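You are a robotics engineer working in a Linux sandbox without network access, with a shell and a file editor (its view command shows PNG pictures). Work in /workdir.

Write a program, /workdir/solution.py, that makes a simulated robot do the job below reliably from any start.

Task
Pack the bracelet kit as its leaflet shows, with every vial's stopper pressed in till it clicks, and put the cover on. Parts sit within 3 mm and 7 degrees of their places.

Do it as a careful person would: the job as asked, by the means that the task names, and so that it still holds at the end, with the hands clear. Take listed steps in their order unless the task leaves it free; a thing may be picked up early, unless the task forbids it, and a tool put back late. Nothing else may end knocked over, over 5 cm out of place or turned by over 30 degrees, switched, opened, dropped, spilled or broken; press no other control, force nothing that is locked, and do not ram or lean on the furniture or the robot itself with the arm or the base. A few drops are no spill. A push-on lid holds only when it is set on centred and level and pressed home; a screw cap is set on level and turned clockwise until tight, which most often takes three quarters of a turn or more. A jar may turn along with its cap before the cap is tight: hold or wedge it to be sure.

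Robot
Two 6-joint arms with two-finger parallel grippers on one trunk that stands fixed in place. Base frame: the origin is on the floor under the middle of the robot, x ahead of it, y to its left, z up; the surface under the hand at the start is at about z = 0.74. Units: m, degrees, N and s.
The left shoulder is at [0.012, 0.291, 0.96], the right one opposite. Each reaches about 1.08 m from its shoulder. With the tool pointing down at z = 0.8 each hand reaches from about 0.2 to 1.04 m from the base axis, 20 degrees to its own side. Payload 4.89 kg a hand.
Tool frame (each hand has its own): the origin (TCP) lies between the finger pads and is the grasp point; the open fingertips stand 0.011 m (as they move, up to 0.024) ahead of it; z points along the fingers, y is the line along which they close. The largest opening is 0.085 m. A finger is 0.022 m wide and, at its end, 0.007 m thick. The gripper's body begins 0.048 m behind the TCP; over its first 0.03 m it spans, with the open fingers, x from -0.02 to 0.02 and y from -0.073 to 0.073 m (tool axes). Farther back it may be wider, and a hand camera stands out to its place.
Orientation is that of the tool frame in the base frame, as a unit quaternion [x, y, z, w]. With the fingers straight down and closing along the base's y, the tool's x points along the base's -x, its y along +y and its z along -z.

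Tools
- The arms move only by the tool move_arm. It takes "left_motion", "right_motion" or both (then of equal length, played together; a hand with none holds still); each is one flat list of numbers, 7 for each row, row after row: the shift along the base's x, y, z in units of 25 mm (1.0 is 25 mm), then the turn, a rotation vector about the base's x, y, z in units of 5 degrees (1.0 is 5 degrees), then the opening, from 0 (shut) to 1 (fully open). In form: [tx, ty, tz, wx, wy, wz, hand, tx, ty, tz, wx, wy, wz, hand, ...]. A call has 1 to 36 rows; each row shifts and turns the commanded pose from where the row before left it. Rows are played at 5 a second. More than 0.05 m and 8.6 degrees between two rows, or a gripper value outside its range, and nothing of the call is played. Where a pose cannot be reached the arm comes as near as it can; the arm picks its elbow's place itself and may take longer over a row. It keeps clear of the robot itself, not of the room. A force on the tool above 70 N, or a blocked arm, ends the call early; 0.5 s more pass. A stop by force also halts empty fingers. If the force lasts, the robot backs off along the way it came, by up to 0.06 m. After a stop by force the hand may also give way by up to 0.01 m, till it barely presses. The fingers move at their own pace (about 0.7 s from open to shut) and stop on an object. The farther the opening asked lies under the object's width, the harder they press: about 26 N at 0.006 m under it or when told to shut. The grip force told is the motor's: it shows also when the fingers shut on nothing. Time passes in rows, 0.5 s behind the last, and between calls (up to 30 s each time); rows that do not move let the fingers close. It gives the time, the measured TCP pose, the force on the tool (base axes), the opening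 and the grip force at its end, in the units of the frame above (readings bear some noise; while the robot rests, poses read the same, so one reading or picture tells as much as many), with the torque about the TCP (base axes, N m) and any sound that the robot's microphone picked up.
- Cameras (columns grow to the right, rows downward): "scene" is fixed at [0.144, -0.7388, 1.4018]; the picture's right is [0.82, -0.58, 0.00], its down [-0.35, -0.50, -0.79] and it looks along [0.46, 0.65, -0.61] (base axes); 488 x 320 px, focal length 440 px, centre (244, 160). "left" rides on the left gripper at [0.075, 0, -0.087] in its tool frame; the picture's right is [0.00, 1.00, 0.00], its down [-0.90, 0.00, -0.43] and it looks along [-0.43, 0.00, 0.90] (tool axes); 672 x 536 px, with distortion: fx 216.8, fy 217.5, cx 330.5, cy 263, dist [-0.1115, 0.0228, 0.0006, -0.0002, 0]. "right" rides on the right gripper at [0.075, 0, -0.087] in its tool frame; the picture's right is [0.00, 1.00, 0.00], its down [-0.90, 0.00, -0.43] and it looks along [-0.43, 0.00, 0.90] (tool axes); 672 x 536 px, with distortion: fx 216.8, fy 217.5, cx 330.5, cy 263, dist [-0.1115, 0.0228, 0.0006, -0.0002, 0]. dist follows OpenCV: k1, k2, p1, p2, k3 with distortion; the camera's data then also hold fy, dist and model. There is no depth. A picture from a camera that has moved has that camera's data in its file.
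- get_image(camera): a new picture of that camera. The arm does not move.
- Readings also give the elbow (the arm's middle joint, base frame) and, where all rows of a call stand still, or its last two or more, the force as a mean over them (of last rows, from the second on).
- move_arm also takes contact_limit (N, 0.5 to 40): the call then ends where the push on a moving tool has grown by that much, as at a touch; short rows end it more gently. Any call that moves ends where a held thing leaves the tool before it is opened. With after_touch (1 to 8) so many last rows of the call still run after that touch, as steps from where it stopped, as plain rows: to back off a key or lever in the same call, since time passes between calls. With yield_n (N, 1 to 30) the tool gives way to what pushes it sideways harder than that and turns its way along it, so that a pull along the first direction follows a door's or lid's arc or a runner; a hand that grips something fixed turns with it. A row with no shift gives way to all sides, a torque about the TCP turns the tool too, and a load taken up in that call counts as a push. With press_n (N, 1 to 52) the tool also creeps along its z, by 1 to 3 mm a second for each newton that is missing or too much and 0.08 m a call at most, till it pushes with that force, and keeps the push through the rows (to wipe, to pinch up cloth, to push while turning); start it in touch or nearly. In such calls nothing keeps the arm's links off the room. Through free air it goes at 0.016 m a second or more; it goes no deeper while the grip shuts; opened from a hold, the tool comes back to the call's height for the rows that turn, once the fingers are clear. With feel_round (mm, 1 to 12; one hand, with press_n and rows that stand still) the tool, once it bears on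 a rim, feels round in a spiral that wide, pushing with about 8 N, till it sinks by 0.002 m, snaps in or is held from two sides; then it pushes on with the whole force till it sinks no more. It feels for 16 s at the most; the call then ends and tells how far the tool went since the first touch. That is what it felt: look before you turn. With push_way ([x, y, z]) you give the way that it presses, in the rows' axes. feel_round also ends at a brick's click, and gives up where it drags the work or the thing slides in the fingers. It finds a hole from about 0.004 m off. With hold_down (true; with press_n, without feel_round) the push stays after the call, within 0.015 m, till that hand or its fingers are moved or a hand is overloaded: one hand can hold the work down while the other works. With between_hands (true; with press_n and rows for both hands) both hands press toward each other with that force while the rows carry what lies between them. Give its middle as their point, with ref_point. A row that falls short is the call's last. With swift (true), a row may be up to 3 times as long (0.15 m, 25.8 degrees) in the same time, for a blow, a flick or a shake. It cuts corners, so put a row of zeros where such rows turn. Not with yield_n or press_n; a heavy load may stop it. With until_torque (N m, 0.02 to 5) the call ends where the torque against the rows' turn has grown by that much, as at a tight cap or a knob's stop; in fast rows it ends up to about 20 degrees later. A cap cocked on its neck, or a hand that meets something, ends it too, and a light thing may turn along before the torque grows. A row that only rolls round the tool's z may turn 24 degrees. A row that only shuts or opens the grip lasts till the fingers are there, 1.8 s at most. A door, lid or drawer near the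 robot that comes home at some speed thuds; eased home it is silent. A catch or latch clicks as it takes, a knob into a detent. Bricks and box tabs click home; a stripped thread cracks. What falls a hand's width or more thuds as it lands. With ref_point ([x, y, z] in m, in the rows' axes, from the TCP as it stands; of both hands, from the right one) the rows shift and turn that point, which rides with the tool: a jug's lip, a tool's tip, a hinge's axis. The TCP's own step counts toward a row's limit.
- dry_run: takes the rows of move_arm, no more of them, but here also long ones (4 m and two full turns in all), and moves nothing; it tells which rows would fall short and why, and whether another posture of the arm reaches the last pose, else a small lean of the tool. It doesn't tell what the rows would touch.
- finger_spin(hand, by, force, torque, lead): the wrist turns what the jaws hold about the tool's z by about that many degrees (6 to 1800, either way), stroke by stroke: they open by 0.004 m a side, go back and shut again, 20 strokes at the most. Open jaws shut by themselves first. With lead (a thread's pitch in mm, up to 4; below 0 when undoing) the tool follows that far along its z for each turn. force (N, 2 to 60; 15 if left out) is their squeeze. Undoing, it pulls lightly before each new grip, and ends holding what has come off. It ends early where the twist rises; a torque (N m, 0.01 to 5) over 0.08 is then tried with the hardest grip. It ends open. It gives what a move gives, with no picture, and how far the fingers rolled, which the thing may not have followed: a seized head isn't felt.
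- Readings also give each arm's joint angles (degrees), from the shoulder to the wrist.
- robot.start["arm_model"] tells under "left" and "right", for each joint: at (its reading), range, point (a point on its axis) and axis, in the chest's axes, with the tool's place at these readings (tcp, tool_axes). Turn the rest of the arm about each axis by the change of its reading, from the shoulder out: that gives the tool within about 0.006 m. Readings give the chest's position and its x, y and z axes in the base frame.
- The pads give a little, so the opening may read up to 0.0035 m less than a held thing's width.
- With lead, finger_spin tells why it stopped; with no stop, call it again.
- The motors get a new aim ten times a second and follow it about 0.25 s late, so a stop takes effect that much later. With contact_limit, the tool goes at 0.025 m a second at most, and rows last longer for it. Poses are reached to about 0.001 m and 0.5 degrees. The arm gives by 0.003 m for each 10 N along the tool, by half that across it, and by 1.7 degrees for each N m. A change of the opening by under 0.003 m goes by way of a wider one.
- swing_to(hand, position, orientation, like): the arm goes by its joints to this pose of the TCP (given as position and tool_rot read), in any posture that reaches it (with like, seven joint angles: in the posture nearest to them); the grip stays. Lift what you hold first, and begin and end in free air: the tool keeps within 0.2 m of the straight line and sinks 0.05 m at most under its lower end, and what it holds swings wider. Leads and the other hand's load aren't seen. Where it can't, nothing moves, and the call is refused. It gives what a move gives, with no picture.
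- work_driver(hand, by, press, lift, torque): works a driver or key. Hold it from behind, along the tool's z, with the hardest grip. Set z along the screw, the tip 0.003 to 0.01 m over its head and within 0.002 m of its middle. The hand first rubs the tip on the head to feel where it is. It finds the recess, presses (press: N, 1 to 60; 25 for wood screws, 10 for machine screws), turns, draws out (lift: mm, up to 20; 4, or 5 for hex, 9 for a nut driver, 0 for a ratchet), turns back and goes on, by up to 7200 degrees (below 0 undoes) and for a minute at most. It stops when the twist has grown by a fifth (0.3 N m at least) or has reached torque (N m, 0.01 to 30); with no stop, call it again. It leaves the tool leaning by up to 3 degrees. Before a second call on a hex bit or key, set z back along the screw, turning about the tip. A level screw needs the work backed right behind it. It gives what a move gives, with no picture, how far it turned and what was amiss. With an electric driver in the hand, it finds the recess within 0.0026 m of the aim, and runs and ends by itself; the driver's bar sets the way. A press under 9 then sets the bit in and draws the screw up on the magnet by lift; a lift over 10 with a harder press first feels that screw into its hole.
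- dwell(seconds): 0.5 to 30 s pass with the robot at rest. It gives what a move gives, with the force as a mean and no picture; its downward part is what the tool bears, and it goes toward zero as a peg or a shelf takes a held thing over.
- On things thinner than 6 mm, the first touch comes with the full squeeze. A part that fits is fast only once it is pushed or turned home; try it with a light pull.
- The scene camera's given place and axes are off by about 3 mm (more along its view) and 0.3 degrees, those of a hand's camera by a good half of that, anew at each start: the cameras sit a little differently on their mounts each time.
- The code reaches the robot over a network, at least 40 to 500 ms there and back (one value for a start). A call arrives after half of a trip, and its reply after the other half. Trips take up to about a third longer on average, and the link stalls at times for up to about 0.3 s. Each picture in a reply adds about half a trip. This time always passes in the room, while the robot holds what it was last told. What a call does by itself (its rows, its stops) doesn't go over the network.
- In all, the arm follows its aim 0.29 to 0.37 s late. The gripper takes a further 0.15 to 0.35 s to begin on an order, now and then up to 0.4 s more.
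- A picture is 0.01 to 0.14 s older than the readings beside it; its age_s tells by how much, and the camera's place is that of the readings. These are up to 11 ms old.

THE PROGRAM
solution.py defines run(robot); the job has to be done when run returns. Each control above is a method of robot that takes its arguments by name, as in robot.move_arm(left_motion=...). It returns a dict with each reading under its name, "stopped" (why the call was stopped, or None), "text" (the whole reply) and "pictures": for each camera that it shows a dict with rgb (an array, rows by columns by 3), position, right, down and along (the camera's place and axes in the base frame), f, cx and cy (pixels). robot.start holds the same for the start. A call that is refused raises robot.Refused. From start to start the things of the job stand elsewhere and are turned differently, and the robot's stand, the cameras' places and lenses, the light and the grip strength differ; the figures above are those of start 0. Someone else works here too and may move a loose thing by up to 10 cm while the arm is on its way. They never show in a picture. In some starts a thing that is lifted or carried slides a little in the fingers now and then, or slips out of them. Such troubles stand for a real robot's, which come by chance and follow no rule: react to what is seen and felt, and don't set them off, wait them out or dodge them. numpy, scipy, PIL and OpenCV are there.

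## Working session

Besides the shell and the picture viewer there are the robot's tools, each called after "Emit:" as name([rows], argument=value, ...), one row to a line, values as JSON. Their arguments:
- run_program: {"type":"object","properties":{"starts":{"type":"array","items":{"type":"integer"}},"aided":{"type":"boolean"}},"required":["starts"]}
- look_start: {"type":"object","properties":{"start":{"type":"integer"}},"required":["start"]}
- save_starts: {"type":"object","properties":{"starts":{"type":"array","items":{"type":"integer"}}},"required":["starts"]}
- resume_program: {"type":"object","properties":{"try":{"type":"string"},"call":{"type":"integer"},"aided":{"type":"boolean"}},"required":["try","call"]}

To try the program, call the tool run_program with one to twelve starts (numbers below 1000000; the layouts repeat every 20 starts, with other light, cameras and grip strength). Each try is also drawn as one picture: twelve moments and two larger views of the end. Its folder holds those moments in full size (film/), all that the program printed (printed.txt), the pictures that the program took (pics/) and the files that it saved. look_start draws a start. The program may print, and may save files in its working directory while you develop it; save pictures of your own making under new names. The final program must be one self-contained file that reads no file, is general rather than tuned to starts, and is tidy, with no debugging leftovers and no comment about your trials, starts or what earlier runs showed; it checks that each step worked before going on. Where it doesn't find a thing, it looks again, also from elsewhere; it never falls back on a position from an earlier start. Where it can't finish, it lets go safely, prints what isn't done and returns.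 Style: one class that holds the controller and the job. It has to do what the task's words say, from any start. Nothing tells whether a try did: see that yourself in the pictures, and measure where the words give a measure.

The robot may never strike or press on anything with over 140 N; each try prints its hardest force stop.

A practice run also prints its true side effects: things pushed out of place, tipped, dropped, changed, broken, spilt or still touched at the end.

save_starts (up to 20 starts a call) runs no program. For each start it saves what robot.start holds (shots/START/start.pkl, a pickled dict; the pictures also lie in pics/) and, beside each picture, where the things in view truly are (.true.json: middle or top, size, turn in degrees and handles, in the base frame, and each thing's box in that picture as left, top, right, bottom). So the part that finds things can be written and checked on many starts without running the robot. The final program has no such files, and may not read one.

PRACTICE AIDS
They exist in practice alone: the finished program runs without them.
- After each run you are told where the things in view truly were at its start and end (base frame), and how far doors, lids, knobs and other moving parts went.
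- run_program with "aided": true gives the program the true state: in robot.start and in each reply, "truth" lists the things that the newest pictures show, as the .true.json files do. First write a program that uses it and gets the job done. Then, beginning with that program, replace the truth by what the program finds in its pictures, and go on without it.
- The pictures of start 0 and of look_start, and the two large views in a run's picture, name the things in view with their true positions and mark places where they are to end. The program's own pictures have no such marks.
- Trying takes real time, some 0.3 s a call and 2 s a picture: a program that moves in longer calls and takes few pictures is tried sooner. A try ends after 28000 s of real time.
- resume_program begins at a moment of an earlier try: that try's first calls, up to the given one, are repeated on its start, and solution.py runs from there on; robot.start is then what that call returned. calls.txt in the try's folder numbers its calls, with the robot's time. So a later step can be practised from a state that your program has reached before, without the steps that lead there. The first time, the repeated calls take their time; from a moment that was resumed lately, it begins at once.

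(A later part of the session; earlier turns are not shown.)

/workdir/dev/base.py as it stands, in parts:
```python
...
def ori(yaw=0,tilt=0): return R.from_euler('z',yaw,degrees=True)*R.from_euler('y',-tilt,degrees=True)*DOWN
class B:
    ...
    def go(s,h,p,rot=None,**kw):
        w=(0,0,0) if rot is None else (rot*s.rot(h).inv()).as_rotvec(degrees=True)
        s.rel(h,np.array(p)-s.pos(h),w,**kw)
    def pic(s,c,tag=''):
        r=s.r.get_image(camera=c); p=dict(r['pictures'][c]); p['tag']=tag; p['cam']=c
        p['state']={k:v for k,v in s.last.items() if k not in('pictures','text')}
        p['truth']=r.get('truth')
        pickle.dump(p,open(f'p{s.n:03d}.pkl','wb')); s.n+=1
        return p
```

View /workdir/v/m.png

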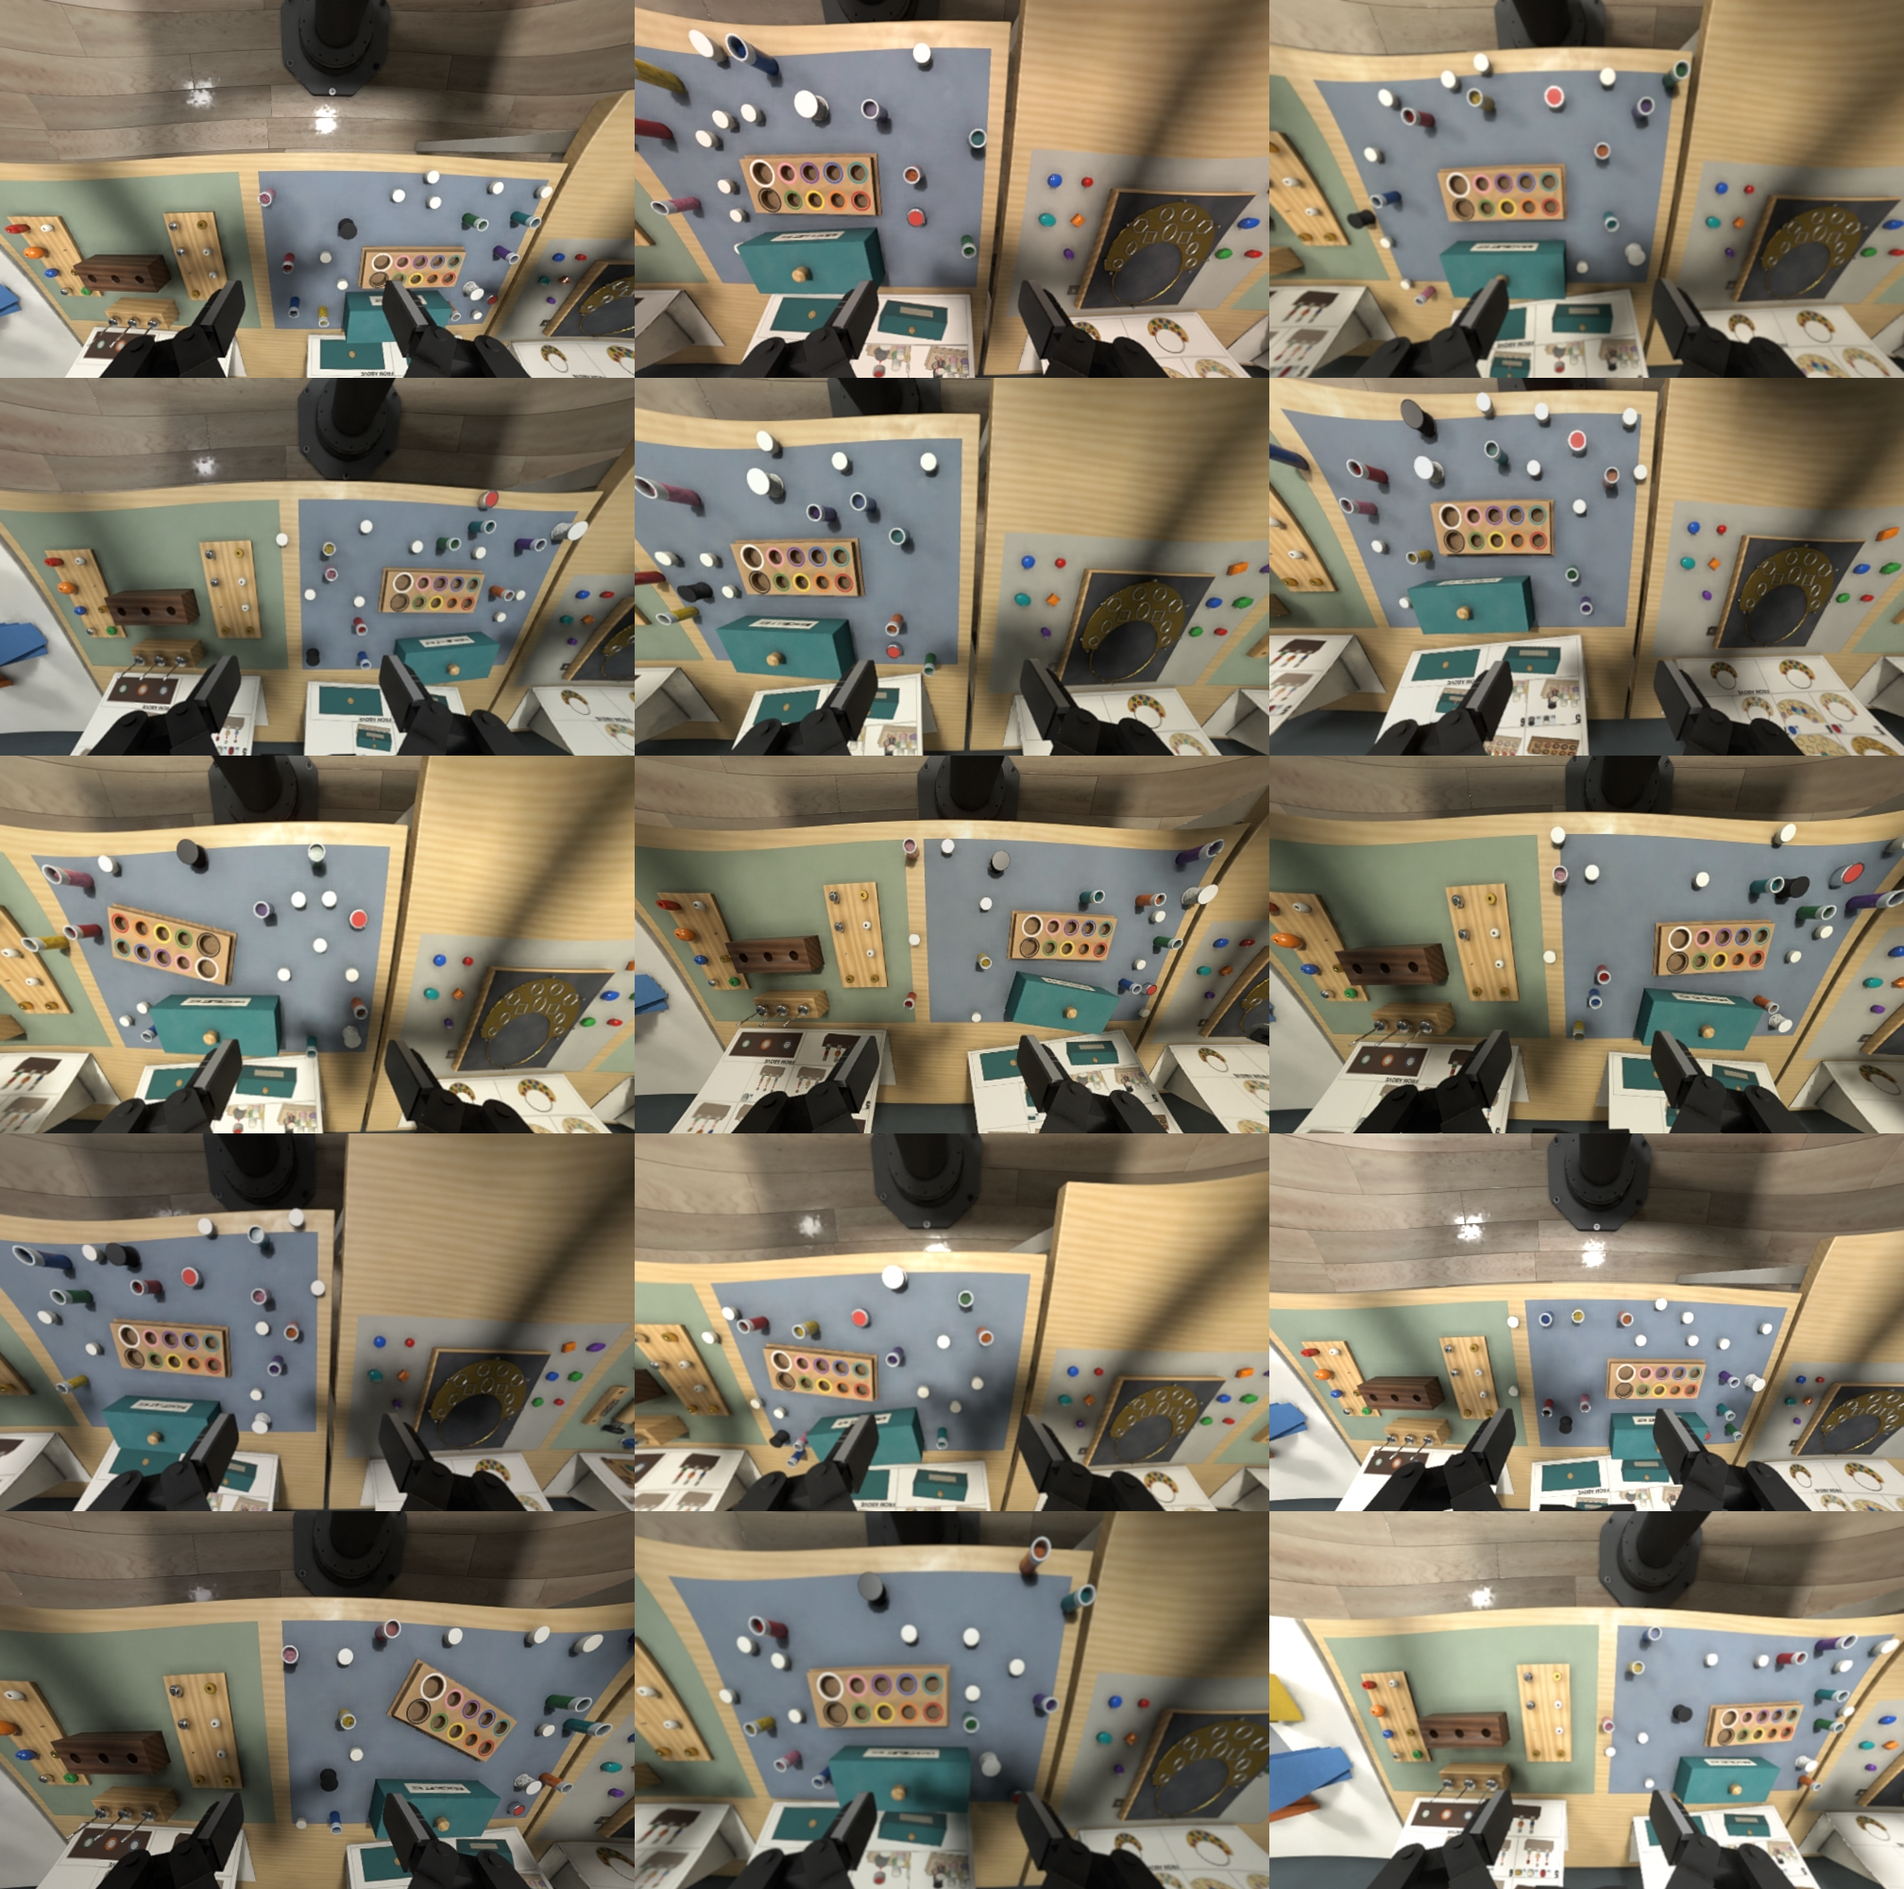

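```bash
cd /workdir; python3 -c "
from PIL import Image
W=Image.new('RGB',(1800,1300))
W.paste(Image.open('shots/7/pics/000_left.png').crop((100,100,400,300)).resize((900,600),Image.LANCZOS),(0,0))
W.paste(Image.open('shots/7/pics/000_scene.png').crop((0,0,300,220)).resize((900,660),Image.LANCZOS),(900,0))
W.paste(Image.open('shots/8/pics/000_scene.png').crop((100,0,400,220)).resize((900,660),Image.LANCZOS),(0,640))
W.paste(Image.open('shots/7/pics/000_right.png').crop((300,100,600,320)).resize((900,660),Image.LANCZOS),(900,660))
W.save('v/m.png')
"
```

```text
(no output)
```

View /workdir/v/m.png

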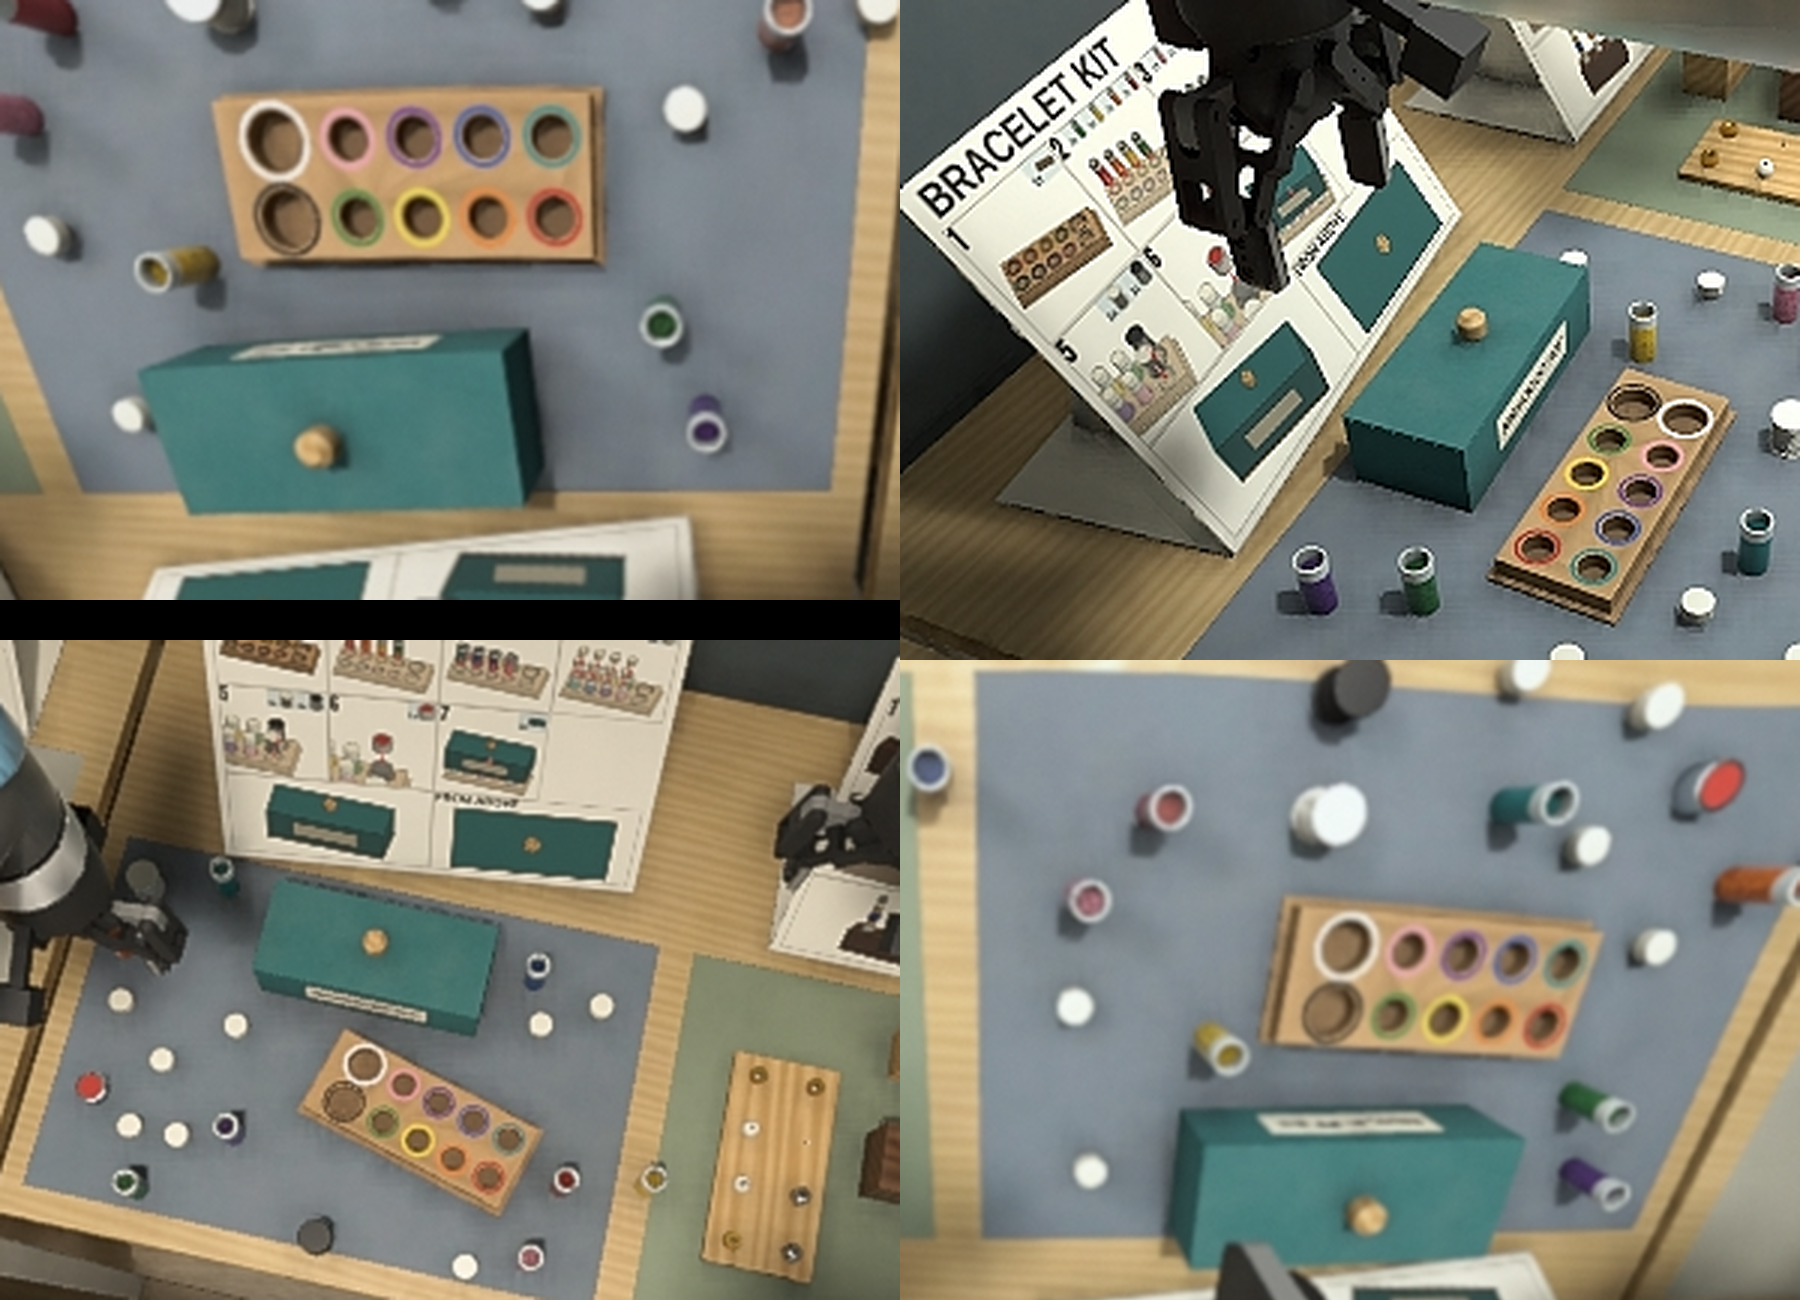

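```bash
cd /workdir; cat > dev/e2.py <<'EOF'
def run(robot):
    b=B(robot)
    pickle.dump(robot.start,open('start.pkl','wb'))
    T=[t for t in robot.start['truth'] if t['name']=='kit tray'][0]['centre']
    park={'left':(0.42,0.62,1.05),'right':(0.42,-0.62,1.05)}
    b.go('right',park['right'],step=0.045)
    for h,s in (('left',1),('right',-1)):
        for dx,dy in ((-0.02,0.25),(0.15,0.25),(0.15,0.07),(-0.02,0.07)):
            b.go(h,(T[0]+dx,T[1]+s*dy,0.96),ori(0),step=0.045,still=1); b.pic(h,'survey')
        for yaw,lat in ((80,0.0),(0,0.05),(0,-0.05),(-80,0.0)):
            c,sn=np.cos(np.radians(yaw)),np.sin(np.radians(yaw)); off=0.05 if yaw==0 else 0.03
            b.go(h,(T[0]+off*c,T[1]+off*sn+lat,0.875),ori(yaw),step=0.045,still=2); b.pic(h,'cal')
        b.go(h,(T[0],T[1]+0.1*s,1.0),ori(0),step=0.045)
        b.go(h,park[h],step=0.045)
EOF
cat dev/base.py dev/e2.py > solution.py
```

```text
(no output)
```

Emit:
run_program(starts=[0,1,2,3,4,5,6,7,8,9], aided=true)

```text
start 0: the program ran to its end; ended at 52 s after 37 calls; force stops 0; side effects: none; picture: runs/005_start0/film.png
truly, at the start (base frame, m): kit tray middle [0.523, -0.07, 0.75], turned -89.0 degrees; red bead vial middle [0.369, -0.052, 0.763], turned -140.0 degrees; orange bead vial middle [0.552, 0.197, 0.763], turned -167.0 degrees; yellow bead vial middle [0.376, -0.179, 0.763], turned -153.0 degrees; green bead vial middle [0.604, 0.082, 0.763], turned 67.0 degrees; teal bead vial middle [0.596, 0.148, 0.763], turned -73.0 degrees; blue bead vial middle [0.584, -0.315, 0.763], turned -36.0 degrees; purple bead vial middle [0.438, -0.075, 0.763], turned -121.0 degrees; pink bead vial middle [0.506, -0.275, 0.763], turned 16.0 degrees; black elastic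 reel middle [0.7, -0.25, 0.755], turned 8.0 degrees; white elastic reel middle [0.404, 0.212, 0.755], turned 29.0 degrees; clasp tin middle [0.668, 0.198, 0.748], turned 27.0 degrees; kit cover middle [0.691, -0.081, 0.783], turned -88.0 degrees; vial stopper middle [0.532, 0.139, 0.748], turned -62.0 degrees; vial stopper middle [0.433, 0.019, 0.748], turned -146.0 degrees; vial stopper middle [0.37, 0.099, 0.748], turned 121.0 degrees
truly, at the end (base frame, m): kit tray middle [0.523, -0.07, 0.75], turned -89.0 degrees; red bead vial middle [0.369, -0.052, 0.763], turned -140.0 degrees; orange bead vial middle [0.552, 0.197, 0.763], turned -167.0 degrees; yellow bead vial middle [0.376, -0.179, 0.763], turned -153.0 degrees; green bead vial middle [0.604, 0.082, 0.763], turned 67.0 degrees; teal bead vial middle [0.596, 0.148, 0.763], turned -73.0 degrees; blue bead vial middle [0.584, -0.315, 0.763], turned -36.0 degrees; purple bead vial middle [0.438, -0.075, 0.763], turned -121.0 degrees; pink bead vial middle [0.506, -0.275, 0.763], turned 16.0 degrees; black elastic reel middle [0.7, -0.25, 0.755], turned 8.0 degrees; clasp tin middle [0.668, 0.198, 0.748], turned 27.0 degrees; kit cover middle [0.691, -0.081, 0.783], turned -88.0 degrees; vial stopper middle [0.532, 0.139, 0.748], turned -62.0 degrees; vial stopper middle [0.433, 0.019, 0.748], turned -146.0 degrees; vial stopper middle [0.37, 0.099, 0.748], turned 121.0 degrees; vial stopper middle [0.554, -0.229, 0.748], turned 104.0 degrees

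start 1: the program ran to its end; ended at 67 s after 37 calls; force stops 0; side effects: none; picture: runs/005_start1/film.png
truly, at the start (base frame, m): kit tray middle [0.697, 0.117, 0.75], turned -90.0 degrees; red bead vial middle [0.674, -0.141, 0.763], turned 86.0 degrees; orange bead vial middle [0.807, 0.234, 0.763], turned 0.0 degrees; yellow bead vial middle [0.814, -0.07, 0.763], turned -160.0 degrees; green bead vial middle [0.587, 0.214, 0.763], turned -21.0 degrees; teal bead vial middle [0.58, 0.325, 0.763], turned -67.0 degrees; blue bead vial middle [0.786, -0.135, 0.763], turned 163.0 degrees; purple bead vial middle [0.657, 0.315, 0.763], turned -169.0 degrees; pink bead vial middle [0.545, -0.172, 0.763], turned -38.0 degrees; black elastic reel middle [0.607, -0.03, 0.755], turned -71.0 degrees; white elastic reel middle [0.756, 0.28, 0.755], turned 108.0 degrees; clasp tin middle [0.785, 0.344, 0.748], turned -126.0 degrees; kit cover middle [0.81, 0.09, 0.783], turned -90.0 degrees; vial stopper middle [0.51, 0.115, 0.748], turned -29.0 degrees; vial stopper middle [0.523, 0.249, 0.748], turned 120.0 degrees; vial stopper middle [0.836, 0.324, 0.748], turned 77.0 degrees
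truly, at the end (base frame, m): kit tray middle [0.697, 0.117, 0.75], turned -90.0 degrees; red bead vial middle [0.674, -0.141, 0.763], turned 86.0 degrees; orange bead vial middle [0.807, 0.234, 0.763], turned 0.0 degrees; yellow bead vial middle [0.814, -0.07, 0.763], turned -160.0 degrees; green bead vial middle [0.587, 0.214, 0.763], turned -21.0 degrees; blue bead vial middle [0.786, -0.135, 0.763], turned 163.0 degrees; purple bead vial middle [0.657, 0.315, 0.763], turned -169.0 degrees; pink bead vial middle [0.545, -0.172, 0.763], turned -38.0 degrees; black elastic reel middle [0.607, -0.03, 0.755], turned -71.0 degrees; white elastic reel middle [0.756, 0.28, 0.755], turned 108.0 degrees; clasp tin middle [0.785, 0.344, 0.748], turned -126.0 degrees; kit cover middle [0.81, 0.09, 0.783], turned -90.0 degrees; vial stopper middle [0.51, 0.115, 0.748], turned -29.0 degrees; vial stopper middle [0.523, 0.249, 0.748], turned 120.0 degrees; vial stopper middle [0.836, 0.324, 0.748], turned 77.0 degrees; vial stopper middle [0.555, 0.129, 0.748], turned -118.0 degrees

start 2: the program ran to its end; ended at 64 s after 37 calls; force stops 0; side effects: none; picture: runs/005_start2/film.png
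truly, at the start (base frame, m): kit tray middle [0.63, 0.044, 0.75], turned -92.0 degrees; red bead vial middle [0.542, -0.18, 0.763], turned -167.0 degrees; orange bead vial middle [0.616, 0.215, 0.763], turned -6.0 degrees; yellow bead vial middle [0.485, -0.124, 0.763], turned -162.0 degrees; green bead vial middle [0.73, 0.296, 0.763], turned -153.0 degrees; teal bead vial middle [0.57, 0.301, 0.763], turned -130.0 degrees; blue bead vial middle [0.466, 0.019, 0.763], turned -101.0 degrees; purple bead vial middle [0.535, 0.167, 0.763], turned 163.0 degrees; pink bead vial middle [0.652, -0.2, 0.763], turned 118.0 degrees; black elastic reel middle [0.546, -0.243, 0.755], turned -11.0 degrees; white elastic reel middle [0.521, 0.076, 0.755], turned -164.0 degrees; clasp tin middle [0.685, 0.212, 0.748], turned -103.0 degrees; kit cover middle [0.755, 0.033, 0.783], turned -88.0 degrees; vial stopper middle [0.453, -0.047, 0.748], turned -136.0 degrees; vial stopper middle [0.529, -0.069, 0.748], turned -179.0 degrees; vial stopper middle [0.467, 0.23, 0.748], turned 178.0 degrees
truly, at the end (base frame, m): kit tray middle [0.63, 0.044, 0.75], turned -92.0 degrees; red bead vial middle [0.542, -0.18, 0.763], turned -167.0 degrees; orange bead vial middle [0.616, 0.215, 0.763], turned -6.0 degrees; yellow bead vial middle [0.485, -0.124, 0.763], turned -162.0 degrees; green bead vial middle [0.73, 0.296, 0.763], turned -153.0 degrees; teal bead vial middle [0.57, 0.301, 0.763], turned -130.0 degrees; blue bead vial middle [0.466, 0.019, 0.763], turned -101.0 degrees; purple bead vial middle [0.535, 0.167, 0.763], turned 163.0 degrees; pink bead vial middle [0.652, -0.2, 0.763], turned 118.0 degrees; black elastic reel middle [0.546, -0.243, 0.755], turned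 -11.0 degrees; white elastic reel middle [0.521, 0.076, 0.755], turned -164.0 degrees; clasp tin middle [0.685, 0.212, 0.748], turned -103.0 degrees; kit cover middle [0.755, 0.033, 0.783], turned -88.0 degrees; vial stopper middle [0.453, -0.047, 0.748], turned -136.0 degrees; vial stopper middle [0.529, -0.069, 0.748], turned -179.0 degrees; vial stopper middle [0.467, 0.23, 0.748], turned 178.0 degrees

start 3: the program ran to its end; ended at 57 s after 37 calls; force stops 0; side effects: none; picture: runs/005_start3/film.png
truly, at the start (base frame, m): kit tray middle [0.539, -0.009, 0.75], turned -90.0 degrees; red bead vial middle [0.413, -0.122, 0.763], turned 36.0 degrees; orange bead vial middle [0.47, 0.159, 0.763], turned 56.0 degrees; yellow bead vial middle [0.397, -0.017, 0.763], turned -63.0 degrees; green bead vial middle [0.365, 0.261, 0.763], turned 140.0 degrees; teal bead vial middle [0.583, 0.179, 0.763], turned 41.0 degrees; blue bead vial middle [0.535, -0.226, 0.763], turned 131.0 degrees; purple bead vial middle [0.41, 0.218, 0.763], turned -91.0 degrees; pink bead vial middle [0.752, -0.222, 0.763], turned -25.0 degrees; black elastic reel middle [0.575, -0.308, 0.755], turned 108.0 degrees; white elastic reel middle [0.652, 0.232, 0.755], turned -114.0 degrees; clasp tin middle [0.394, 0.089, 0.748], turned 6.0 degrees; kit cover middle [0.676, -0.012, 0.783], turned -90.0 degrees; vial stopper middle [0.364, -0.067, 0.748], turned 131.0 degrees; vial stopper middle [0.346, -0.014, 0.748], turned 117.0 degrees; vial stopper middle [0.683, 0.13, 0.748], turned -149.0 degrees
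truly, at the end (base frame, m): kit tray middle [0.539, -0.009, 0.75], turned -90.0 degrees; red bead vial middle [0.413, -0.122, 0.763], turned 36.0 degrees; orange bead vial middle [0.47, 0.159, 0.763], turned 56.0 degrees; yellow bead vial middle [0.397, -0.017, 0.763], turned -63.0 degrees; green bead vial middle [0.365, 0.261, 0.763], turned 140.0 degrees; teal bead vial middle [0.583, 0.179, 0.763], turned 41.0 degrees; blue bead vial middle [0.535, -0.226, 0.763], turned 131.0 degrees; purple bead vial middle [0.41, 0.218, 0.763], turned -91.0 degrees; pink bead vial middle [0.752, -0.222, 0.763], turned -25.0 degrees; black elastic reel middle [0.575, -0.308, 0.755], turned 108.0 degrees; white elastic reel middle [0.652, 0.232, 0.755], turned -114.0 degrees; clasp tin middle [0.394, 0.089, 0.748], turned 6.0 degrees; kit cover middle [0.676, -0.012, 0.783], turned -90.0 degrees; vial stopper middle [0.364, -0.067, 0.748], turned 131.0 degrees; vial stopper middle [0.346, -0.014, 0.748], turned 117.0 degrees; vial stopper middle [0.683, 0.13, 0.748], turned -149.0 degrees

start 4: the program ran to its end; ended at 55 s after 37 calls; force stops 0; side effects: none; picture: runs/005_start4/film.png
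truly, at the start (base frame, m): kit tray middle [0.575, 0.09, 0.75], turned -90.0 degrees; red bead vial middle [0.648, -0.063, 0.763], turned 46.0 degrees; orange bead vial middle [0.569, 0.245, 0.763], turned 75.0 degrees; yellow bead vial middle [0.49, -0.135, 0.763], turned 135.0 degrees; green bead vial middle [0.475, 0.093, 0.763], turned 15.0 degrees; teal bead vial middle [0.442, 0.154, 0.763], turned -88.0 degrees; blue bead vial middle [0.736, -0.044, 0.763], turned -127.0 degrees; purple bead vial middle [0.468, 0.271, 0.763], turned 116.0 degrees; pink bead vial middle [0.535, -0.13, 0.763], turned -95.0 degrees; black elastic reel middle [0.732, -0.163, 0.755], turned -68.0 degrees; white elastic reel middle [0.442, 0.351, 0.755], turned -172.0 degrees; clasp tin middle [0.393, 0.166, 0.748], turned 25.0 degrees; kit cover middle [0.73, 0.146, 0.783], turned -85.0 degrees; vial stopper middle [0.49, 0.174, 0.748], turned -165.0 degrees; vial stopper middle [0.63, 0.279, 0.748], turned -140.0 degrees; vial stopper middle [0.484, 0.037, 0.748], turned -42.0 degrees
truly, at the end (base frame, m): kit tray middle [0.575, 0.09, 0.75], turned -90.0 degrees; red bead vial middle [0.648, -0.063, 0.763], turned 46.0 degrees; orange bead vial middle [0.569, 0.245, 0.763], turned 75.0 degrees; yellow bead vial middle [0.49, -0.135, 0.763], turned 135.0 degrees; green bead vial middle [0.475, 0.093, 0.763], turned 15.0 degrees; teal bead vial middle [0.442, 0.154, 0.763], turned -88.0 degrees; blue bead vial middle [0.736, -0.044, 0.763], turned -127.0 degrees; purple bead vial middle [0.468, 0.271, 0.763], turned 116.0 degrees; pink bead vial middle [0.535, -0.13, 0.763], turned -95.0 degrees; black elastic reel middle [0.732, -0.163, 0.755], turned -68.0 degrees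; white elastic reel middle [0.442, 0.351, 0.755], turned -172.0 degrees; clasp tin middle [0.393, 0.166, 0.748], turned 25.0 degrees; kit cover middle [0.73, 0.146, 0.783], turned -85.0 degrees; vial stopper middle [0.49, 0.174, 0.748], turned -165.0 degrees; vial stopper middle [0.63, 0.279, 0.748], turned -140.0 degrees; vial stopper middle [0.484, 0.037, 0.748], turned -42.0 degrees

start 5: the program ran to its end; ended at 53 s after 37 calls; force stops 0; side effects: none; picture: runs/005_start5/film.png
truly, at the start (base frame, m): kit tray middle [0.53, -0.006, 0.75], turned -92.0 degrees; red bead vial middle [0.537, -0.299, 0.763], turned 146.0 degrees; orange bead vial middle [0.628, 0.158, 0.763], turned 154.0 degrees; yellow bead vial middle [0.606, -0.273, 0.763], turned 40.0 degrees; green bead vial middle [0.712, 0.216, 0.763], turned -85.0 degrees; teal bead vial middle [0.485, 0.18, 0.763], turned 62.0 degrees; blue bead vial middle [0.44, 0.131, 0.763], turned -97.0 degrees; purple bead vial middle [0.45, 0.067, 0.763], turned 168.0 degrees; pink bead vial middle [0.414, -0.158, 0.763], turned -172.0 degrees; black elastic reel middle [0.563, -0.224, 0.755], turned 0.0 degrees; white elastic reel middle [0.403, -0.018, 0.755], turned -163.0 degrees; clasp tin middle [0.69, 0.146, 0.748], turned 159.0 degrees; kit cover middle [0.67, -0.049, 0.783], turned -93.0 degrees; vial stopper middle [0.389, 0.224, 0.748], turned 106.0 degrees; vial stopper middle [0.354, -0.002, 0.748], turned -163.0 degrees; vial stopper middle [0.507, -0.17, 0.748], turned 127.0 degrees
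truly, at the end (base frame, m): kit tray middle [0.53, -0.006, 0.75], turned -92.0 degrees; red bead vial middle [0.537, -0.299, 0.763], turned 146.0 degrees; orange bead vial middle [0.628, 0.158, 0.763], turned 154.0 degrees; yellow bead vial middle [0.606, -0.273, 0.763], turned 40.0 degrees; green bead vial middle [0.712, 0.216, 0.763], turned -85.0 degrees; teal bead vial middle [0.485, 0.18, 0.763], turned 62.0 degrees; blue bead vial middle [0.44, 0.131, 0.763], turned -97.0 degrees; purple bead vial middle [0.45, 0.067, 0.763], turned 168.0 degrees; pink bead vial middle [0.414, -0.158, 0.763], turned -172.0 degrees; black elastic reel middle [0.563, -0.224, 0.755], turned 0.0 degrees; white elastic reel middle [0.403, -0.018, 0.755], turned -163.0 degrees; clasp tin middle [0.69, 0.146, 0.748], turned 159.0 degrees; kit cover middle [0.67, -0.049, 0.783], turned -93.0 degrees; vial stopper middle [0.389, 0.224, 0.748], turned 106.0 degrees; vial stopper middle [0.354, -0.002, 0.748], turned -163.0 degrees; vial stopper middle [0.507, -0.17, 0.748], turned 127.0 degrees

start 6: the program ran to its end; ended at 57 s after 37 calls; force stops 0; side effects: none; picture: runs/005_start6/film.png
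truly, at the start (base frame, m): kit tray middle [0.625, -0.06, 0.75], turned -90.0 degrees; red bead vial middle [0.708, -0.037, 0.763], turned 92.0 degrees; orange bead vial middle [0.806, 0.106, 0.763], turned -122.0 degrees; yellow bead vial middle [0.582, -0.388, 0.763], turned 60.0 degrees; green bead vial middle [0.531, 0.007, 0.763], turned -77.0 degrees; teal bead vial middle [0.536, -0.054, 0.763], turned -68.0 degrees; blue bead vial middle [0.449, -0.142, 0.763], turned 74.0 degrees; purple bead vial middle [0.572, 0.174, 0.763], turned -109.0 degrees; pink bead vial middle [0.499, -0.302, 0.763], turned 169.0 degrees; black elastic reel middle [0.557, -0.282, 0.755], turned 78.0 degrees; white elastic reel middle [0.468, 0.005, 0.755], turned -166.0 degrees; clasp tin middle [0.451, 0.162, 0.748], turned -100.0 degrees; kit cover middle [0.785, -0.071, 0.783], turned -90.0 degrees; vial stopper middle [0.49, -0.086, 0.748], turned -47.0 degrees; vial stopper middle [0.502, 0.103, 0.748], turned 42.0 degrees; vial stopper middle [0.739, 0.196, 0.748], turned -14.0 degrees
truly, at the end (base frame, m): kit tray middle [0.625, -0.06, 0.75], turned -90.0 degrees; red bead vial middle [0.708, -0.037, 0.763], turned 92.0 degrees; orange bead vial middle [0.806, 0.106, 0.763], turned -122.0 degrees; yellow bead vial middle [0.582, -0.388, 0.763], turned 60.0 degrees; green bead vial middle [0.531, 0.007, 0.763], turned -77.0 degrees; teal bead vial middle [0.536, -0.054, 0.763], turned -68.0 degrees; blue bead vial middle [0.449, -0.142, 0.763], turned 74.0 degrees; purple bead vial middle [0.572, 0.174, 0.763], turned -109.0 degrees; pink bead vial middle [0.499, -0.302, 0.763], turned 169.0 degrees; black elastic reel middle [0.557, -0.282, 0.755], turned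 78.0 degrees; white elastic reel middle [0.468, 0.005, 0.755], turned -166.0 degrees; clasp tin middle [0.451, 0.162, 0.748], turned -100.0 degrees; kit cover middle [0.785, -0.071, 0.783], turned -90.0 degrees; vial stopper middle [0.49, -0.086, 0.748], turned -47.0 degrees; vial stopper middle [0.502, 0.103, 0.748], turned 42.0 degrees; vial stopper middle [0.739, 0.196, 0.748], turned -14.0 degrees

start 7: the program ran to its end; ended at 59 s after 37 calls; force stops 0; side effects: none; picture: runs/005_start7/film.png
truly, at the start (base frame, m): kit tray middle [0.527, -0.037, 0.75], turned -92.0 degrees; red bead vial middle [0.43, -0.234, 0.763], turned 143.0 degrees; orange bead vial middle [0.455, 0.17, 0.763], turned 26.0 degrees; yellow bead vial middle [0.569, -0.184, 0.763], turned 0.0 degrees; green bead vial middle [0.608, 0.107, 0.763], turned -106.0 degrees; teal bead vial middle [0.416, -0.009, 0.763], turned 174.0 degrees; blue bead vial middle [0.411, -0.363, 0.763], turned 31.0 degrees; purple bead vial middle [0.671, 0.132, 0.763], turned -88.0 degrees; pink bead vial middle [0.479, -0.275, 0.763], turned 128.0 degrees; black elastic reel middle [0.363, -0.13, 0.755], turned 43.0 degrees; white elastic reel middle [0.429, -0.132, 0.755], turned -148.0 degrees; clasp tin middle [0.399, 0.118, 0.748], turned 43.0 degrees; kit cover middle [0.666, -0.087, 0.783], turned 91.0 degrees; vial stopper middle [0.436, 0.046, 0.748], turned 57.0 degrees; vial stopper middle [0.366, 0.199, 0.748], turned -161.0 degrees; vial stopper middle [0.442, 0.221, 0.748], turned -175.0 degrees
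truly, at the end (base frame, m): kit tray middle [0.527, -0.037, 0.75], turned -92.0 degrees; red bead vial middle [0.43, -0.234, 0.763], turned 143.0 degrees; orange bead vial middle [0.455, 0.17, 0.763], turned 26.0 degrees; yellow bead vial middle [0.569, -0.184, 0.763], turned 0.0 degrees; green bead vial middle [0.608, 0.107, 0.763], turned -106.0 degrees; teal bead vial middle [0.416, -0.009, 0.763], turned 174.0 degrees; blue bead vial middle [0.411, -0.363, 0.763], turned 31.0 degrees; purple bead vial middle [0.671, 0.132, 0.763], turned -88.0 degrees; pink bead vial middle [0.479, -0.275, 0.763], turned 128.0 degrees; black elastic reel middle [0.363, -0.13, 0.755], turned 43.0 degrees; white elastic reel middle [0.429, -0.132, 0.755], turned -148.0 degrees; clasp tin middle [0.399, 0.118, 0.748], turned 43.0 degrees; kit cover middle [0.681, -0.036, 0.783], turned 92.0 degrees; vial stopper middle [0.436, 0.046, 0.748], turned 57.0 degrees; vial stopper middle [0.366, 0.199, 0.748], turned -161.0 degrees; vial stopper middle [0.442, 0.221, 0.748], turned -175.0 degrees

start 8: the program ran to its end; ended at 59 s after 37 calls; force stops 0; side effects: none; picture: runs/005_start8/film.png
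truly, at the start (base frame, m): kit tray middle [0.499, -0.042, 0.75], turned 74.0 degrees; red bead vial middle [0.466, -0.188, 0.763], turned -90.0 degrees; orange bead vial middle [0.61, 0.289, 0.763], turned 92.0 degrees; yellow bead vial middle [0.484, -0.268, 0.763], turned -144.0 degrees; green bead vial middle [0.375, 0.21, 0.763], turned -22.0 degrees; teal bead vial middle [0.697, 0.204, 0.763], turned -11.0 degrees; blue bead vial middle [0.666, -0.122, 0.763], turned 164.0 degrees; purple bead vial middle [0.446, 0.133, 0.763], turned 8.0 degrees; pink bead vial middle [0.388, -0.17, 0.763], turned 137.0 degrees; black elastic reel middle [0.365, 0.029, 0.755], turned 151.0 degrees; white elastic reel middle [0.679, 0.283, 0.755], turned -55.0 degrees; clasp tin middle [0.46, 0.277, 0.748], turned 99.0 degrees; kit cover middle [0.642, 0.033, 0.783], turned -90.0 degrees; vial stopper middle [0.552, 0.273, 0.748], turned -131.0 degrees; vial stopper middle [0.551, 0.156, 0.748], turned -122.0 degrees; vial stopper middle [0.433, 0.183, 0.748], turned 86.0 degrees
truly, at the end (base frame, m): kit tray middle [0.499, -0.042, 0.75], turned 74.0 degrees; red bead vial middle [0.466, -0.188, 0.763], turned -90.0 degrees; orange bead vial middle [0.61, 0.289, 0.763], turned 92.0 degrees; yellow bead vial middle [0.484, -0.268, 0.763], turned -144.0 degrees; green bead vial middle [0.375, 0.21, 0.763], turned -22.0 degrees; teal bead vial middle [0.697, 0.204, 0.763], turned -11.0 degrees; blue bead vial middle [0.666, -0.122, 0.763], turned 164.0 degrees; purple bead vial middle [0.446, 0.133, 0.763], turned 8.0 degrees; pink bead vial middle [0.388, -0.17, 0.763], turned 137.0 degrees; black elastic reel middle [0.365, 0.029, 0.755], turned 151.0 degrees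; white elastic reel middle [0.679, 0.283, 0.755], turned -55.0 degrees; clasp tin middle [0.46, 0.277, 0.748], turned 99.0 degrees; kit cover middle [0.642, 0.033, 0.783], turned -90.0 degrees; vial stopper middle [0.552, 0.273, 0.748], turned -131.0 degrees; vial stopper middle [0.551, 0.156, 0.748], turned -122.0 degrees; vial stopper middle [0.433, 0.183, 0.748], turned 86.0 degrees

start 9: the program ran to its end; ended at 65 s after 37 calls; force stops 0; side effects: none; picture: runs/005_start9/film.png
truly, at the start (base frame, m): kit tray middle [0.525, 0.14, 0.75], turned -90.0 degrees; red bead vial middle [0.66, -0.179, 0.763], turned -67.0 degrees; orange bead vial middle [0.444, 0.302, 0.763], turned -166.0 degrees; yellow bead vial middle [0.573, -0.024, 0.763], turned 179.0 degrees; green bead vial middle [0.524, 0.378, 0.763], turned 39.0 degrees; teal bead vial middle [0.446, 0.176, 0.763], turned 99.0 degrees; blue bead vial middle [0.624, 0.323, 0.763], turned 40.0 degrees; purple bead vial middle [0.368, 0.358, 0.763], turned 23.0 degrees; pink bead vial middle [0.377, -0.158, 0.763], turned 144.0 degrees; black elastic reel middle [0.395, -0.005, 0.755], turned 126.0 degrees; white elastic reel middle [0.432, 0.411, 0.755], turned 15.0 degrees; clasp tin middle [0.637, 0.397, 0.748], turned 91.0 degrees; kit cover middle [0.665, 0.155, 0.783], turned -100.0 degrees; vial stopper middle [0.473, 0.346, 0.748], turned 117.0 degrees; vial stopper middle [0.678, 0.303, 0.748], turned 144.0 degrees; vial stopper middle [0.7, 0.409, 0.748], turned 179.0 degrees
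truly, at the end (base frame, m): kit tray middle [0.525, 0.14, 0.75], turned -90.0 degrees; red bead vial middle [0.66, -0.179, 0.763], turned -67.0 degrees; orange bead vial middle [0.444, 0.302, 0.763], turned -166.0 degrees; yellow bead vial middle [0.573, -0.024, 0.763], turned 179.0 degrees; green bead vial middle [0.524, 0.378, 0.763], turned 39.0 degrees; teal bead vial middle [0.446, 0.176, 0.763], turned 99.0 degrees; blue bead vial middle [0.624, 0.323, 0.763], turned 40.0 degrees; purple bead vial middle [0.368, 0.358, 0.763], turned 23.0 degrees; pink bead vial middle [0.377, -0.158, 0.763], turned 144.0 degrees; black elastic reel middle [0.395, -0.005, 0.755], turned 126.0 degrees; white elastic reel middle [0.432, 0.411, 0.755], turned 15.0 degrees; clasp tin middle [0.637, 0.397, 0.748], turned 91.0 degrees; kit cover middle [0.665, 0.155, 0.783], turned -100.0 degrees; vial stopper middle [0.473, 0.346, 0.748], turned 117.0 degrees; vial stopper middle [0.678, 0.303, 0.748], turned 144.0 degrees; vial stopper middle [0.7, 0.409, 0.748], turned 179.0 degrees
```

```bash
ls /workdir/runs; du -sh /workdir/runs; df -h /workdir
```

```text
002_start1
003_start0
004_start0
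005_start0
005_start1
005_start2
005_start3
005_start4
005_start5
005_start6
005_start7
005_start8
005_start9
368M	/workdir/runs
Filesystem      Size  Used Avail Use% Mounted on
/dev/vda        252G  1.8G   80G   3% /
```

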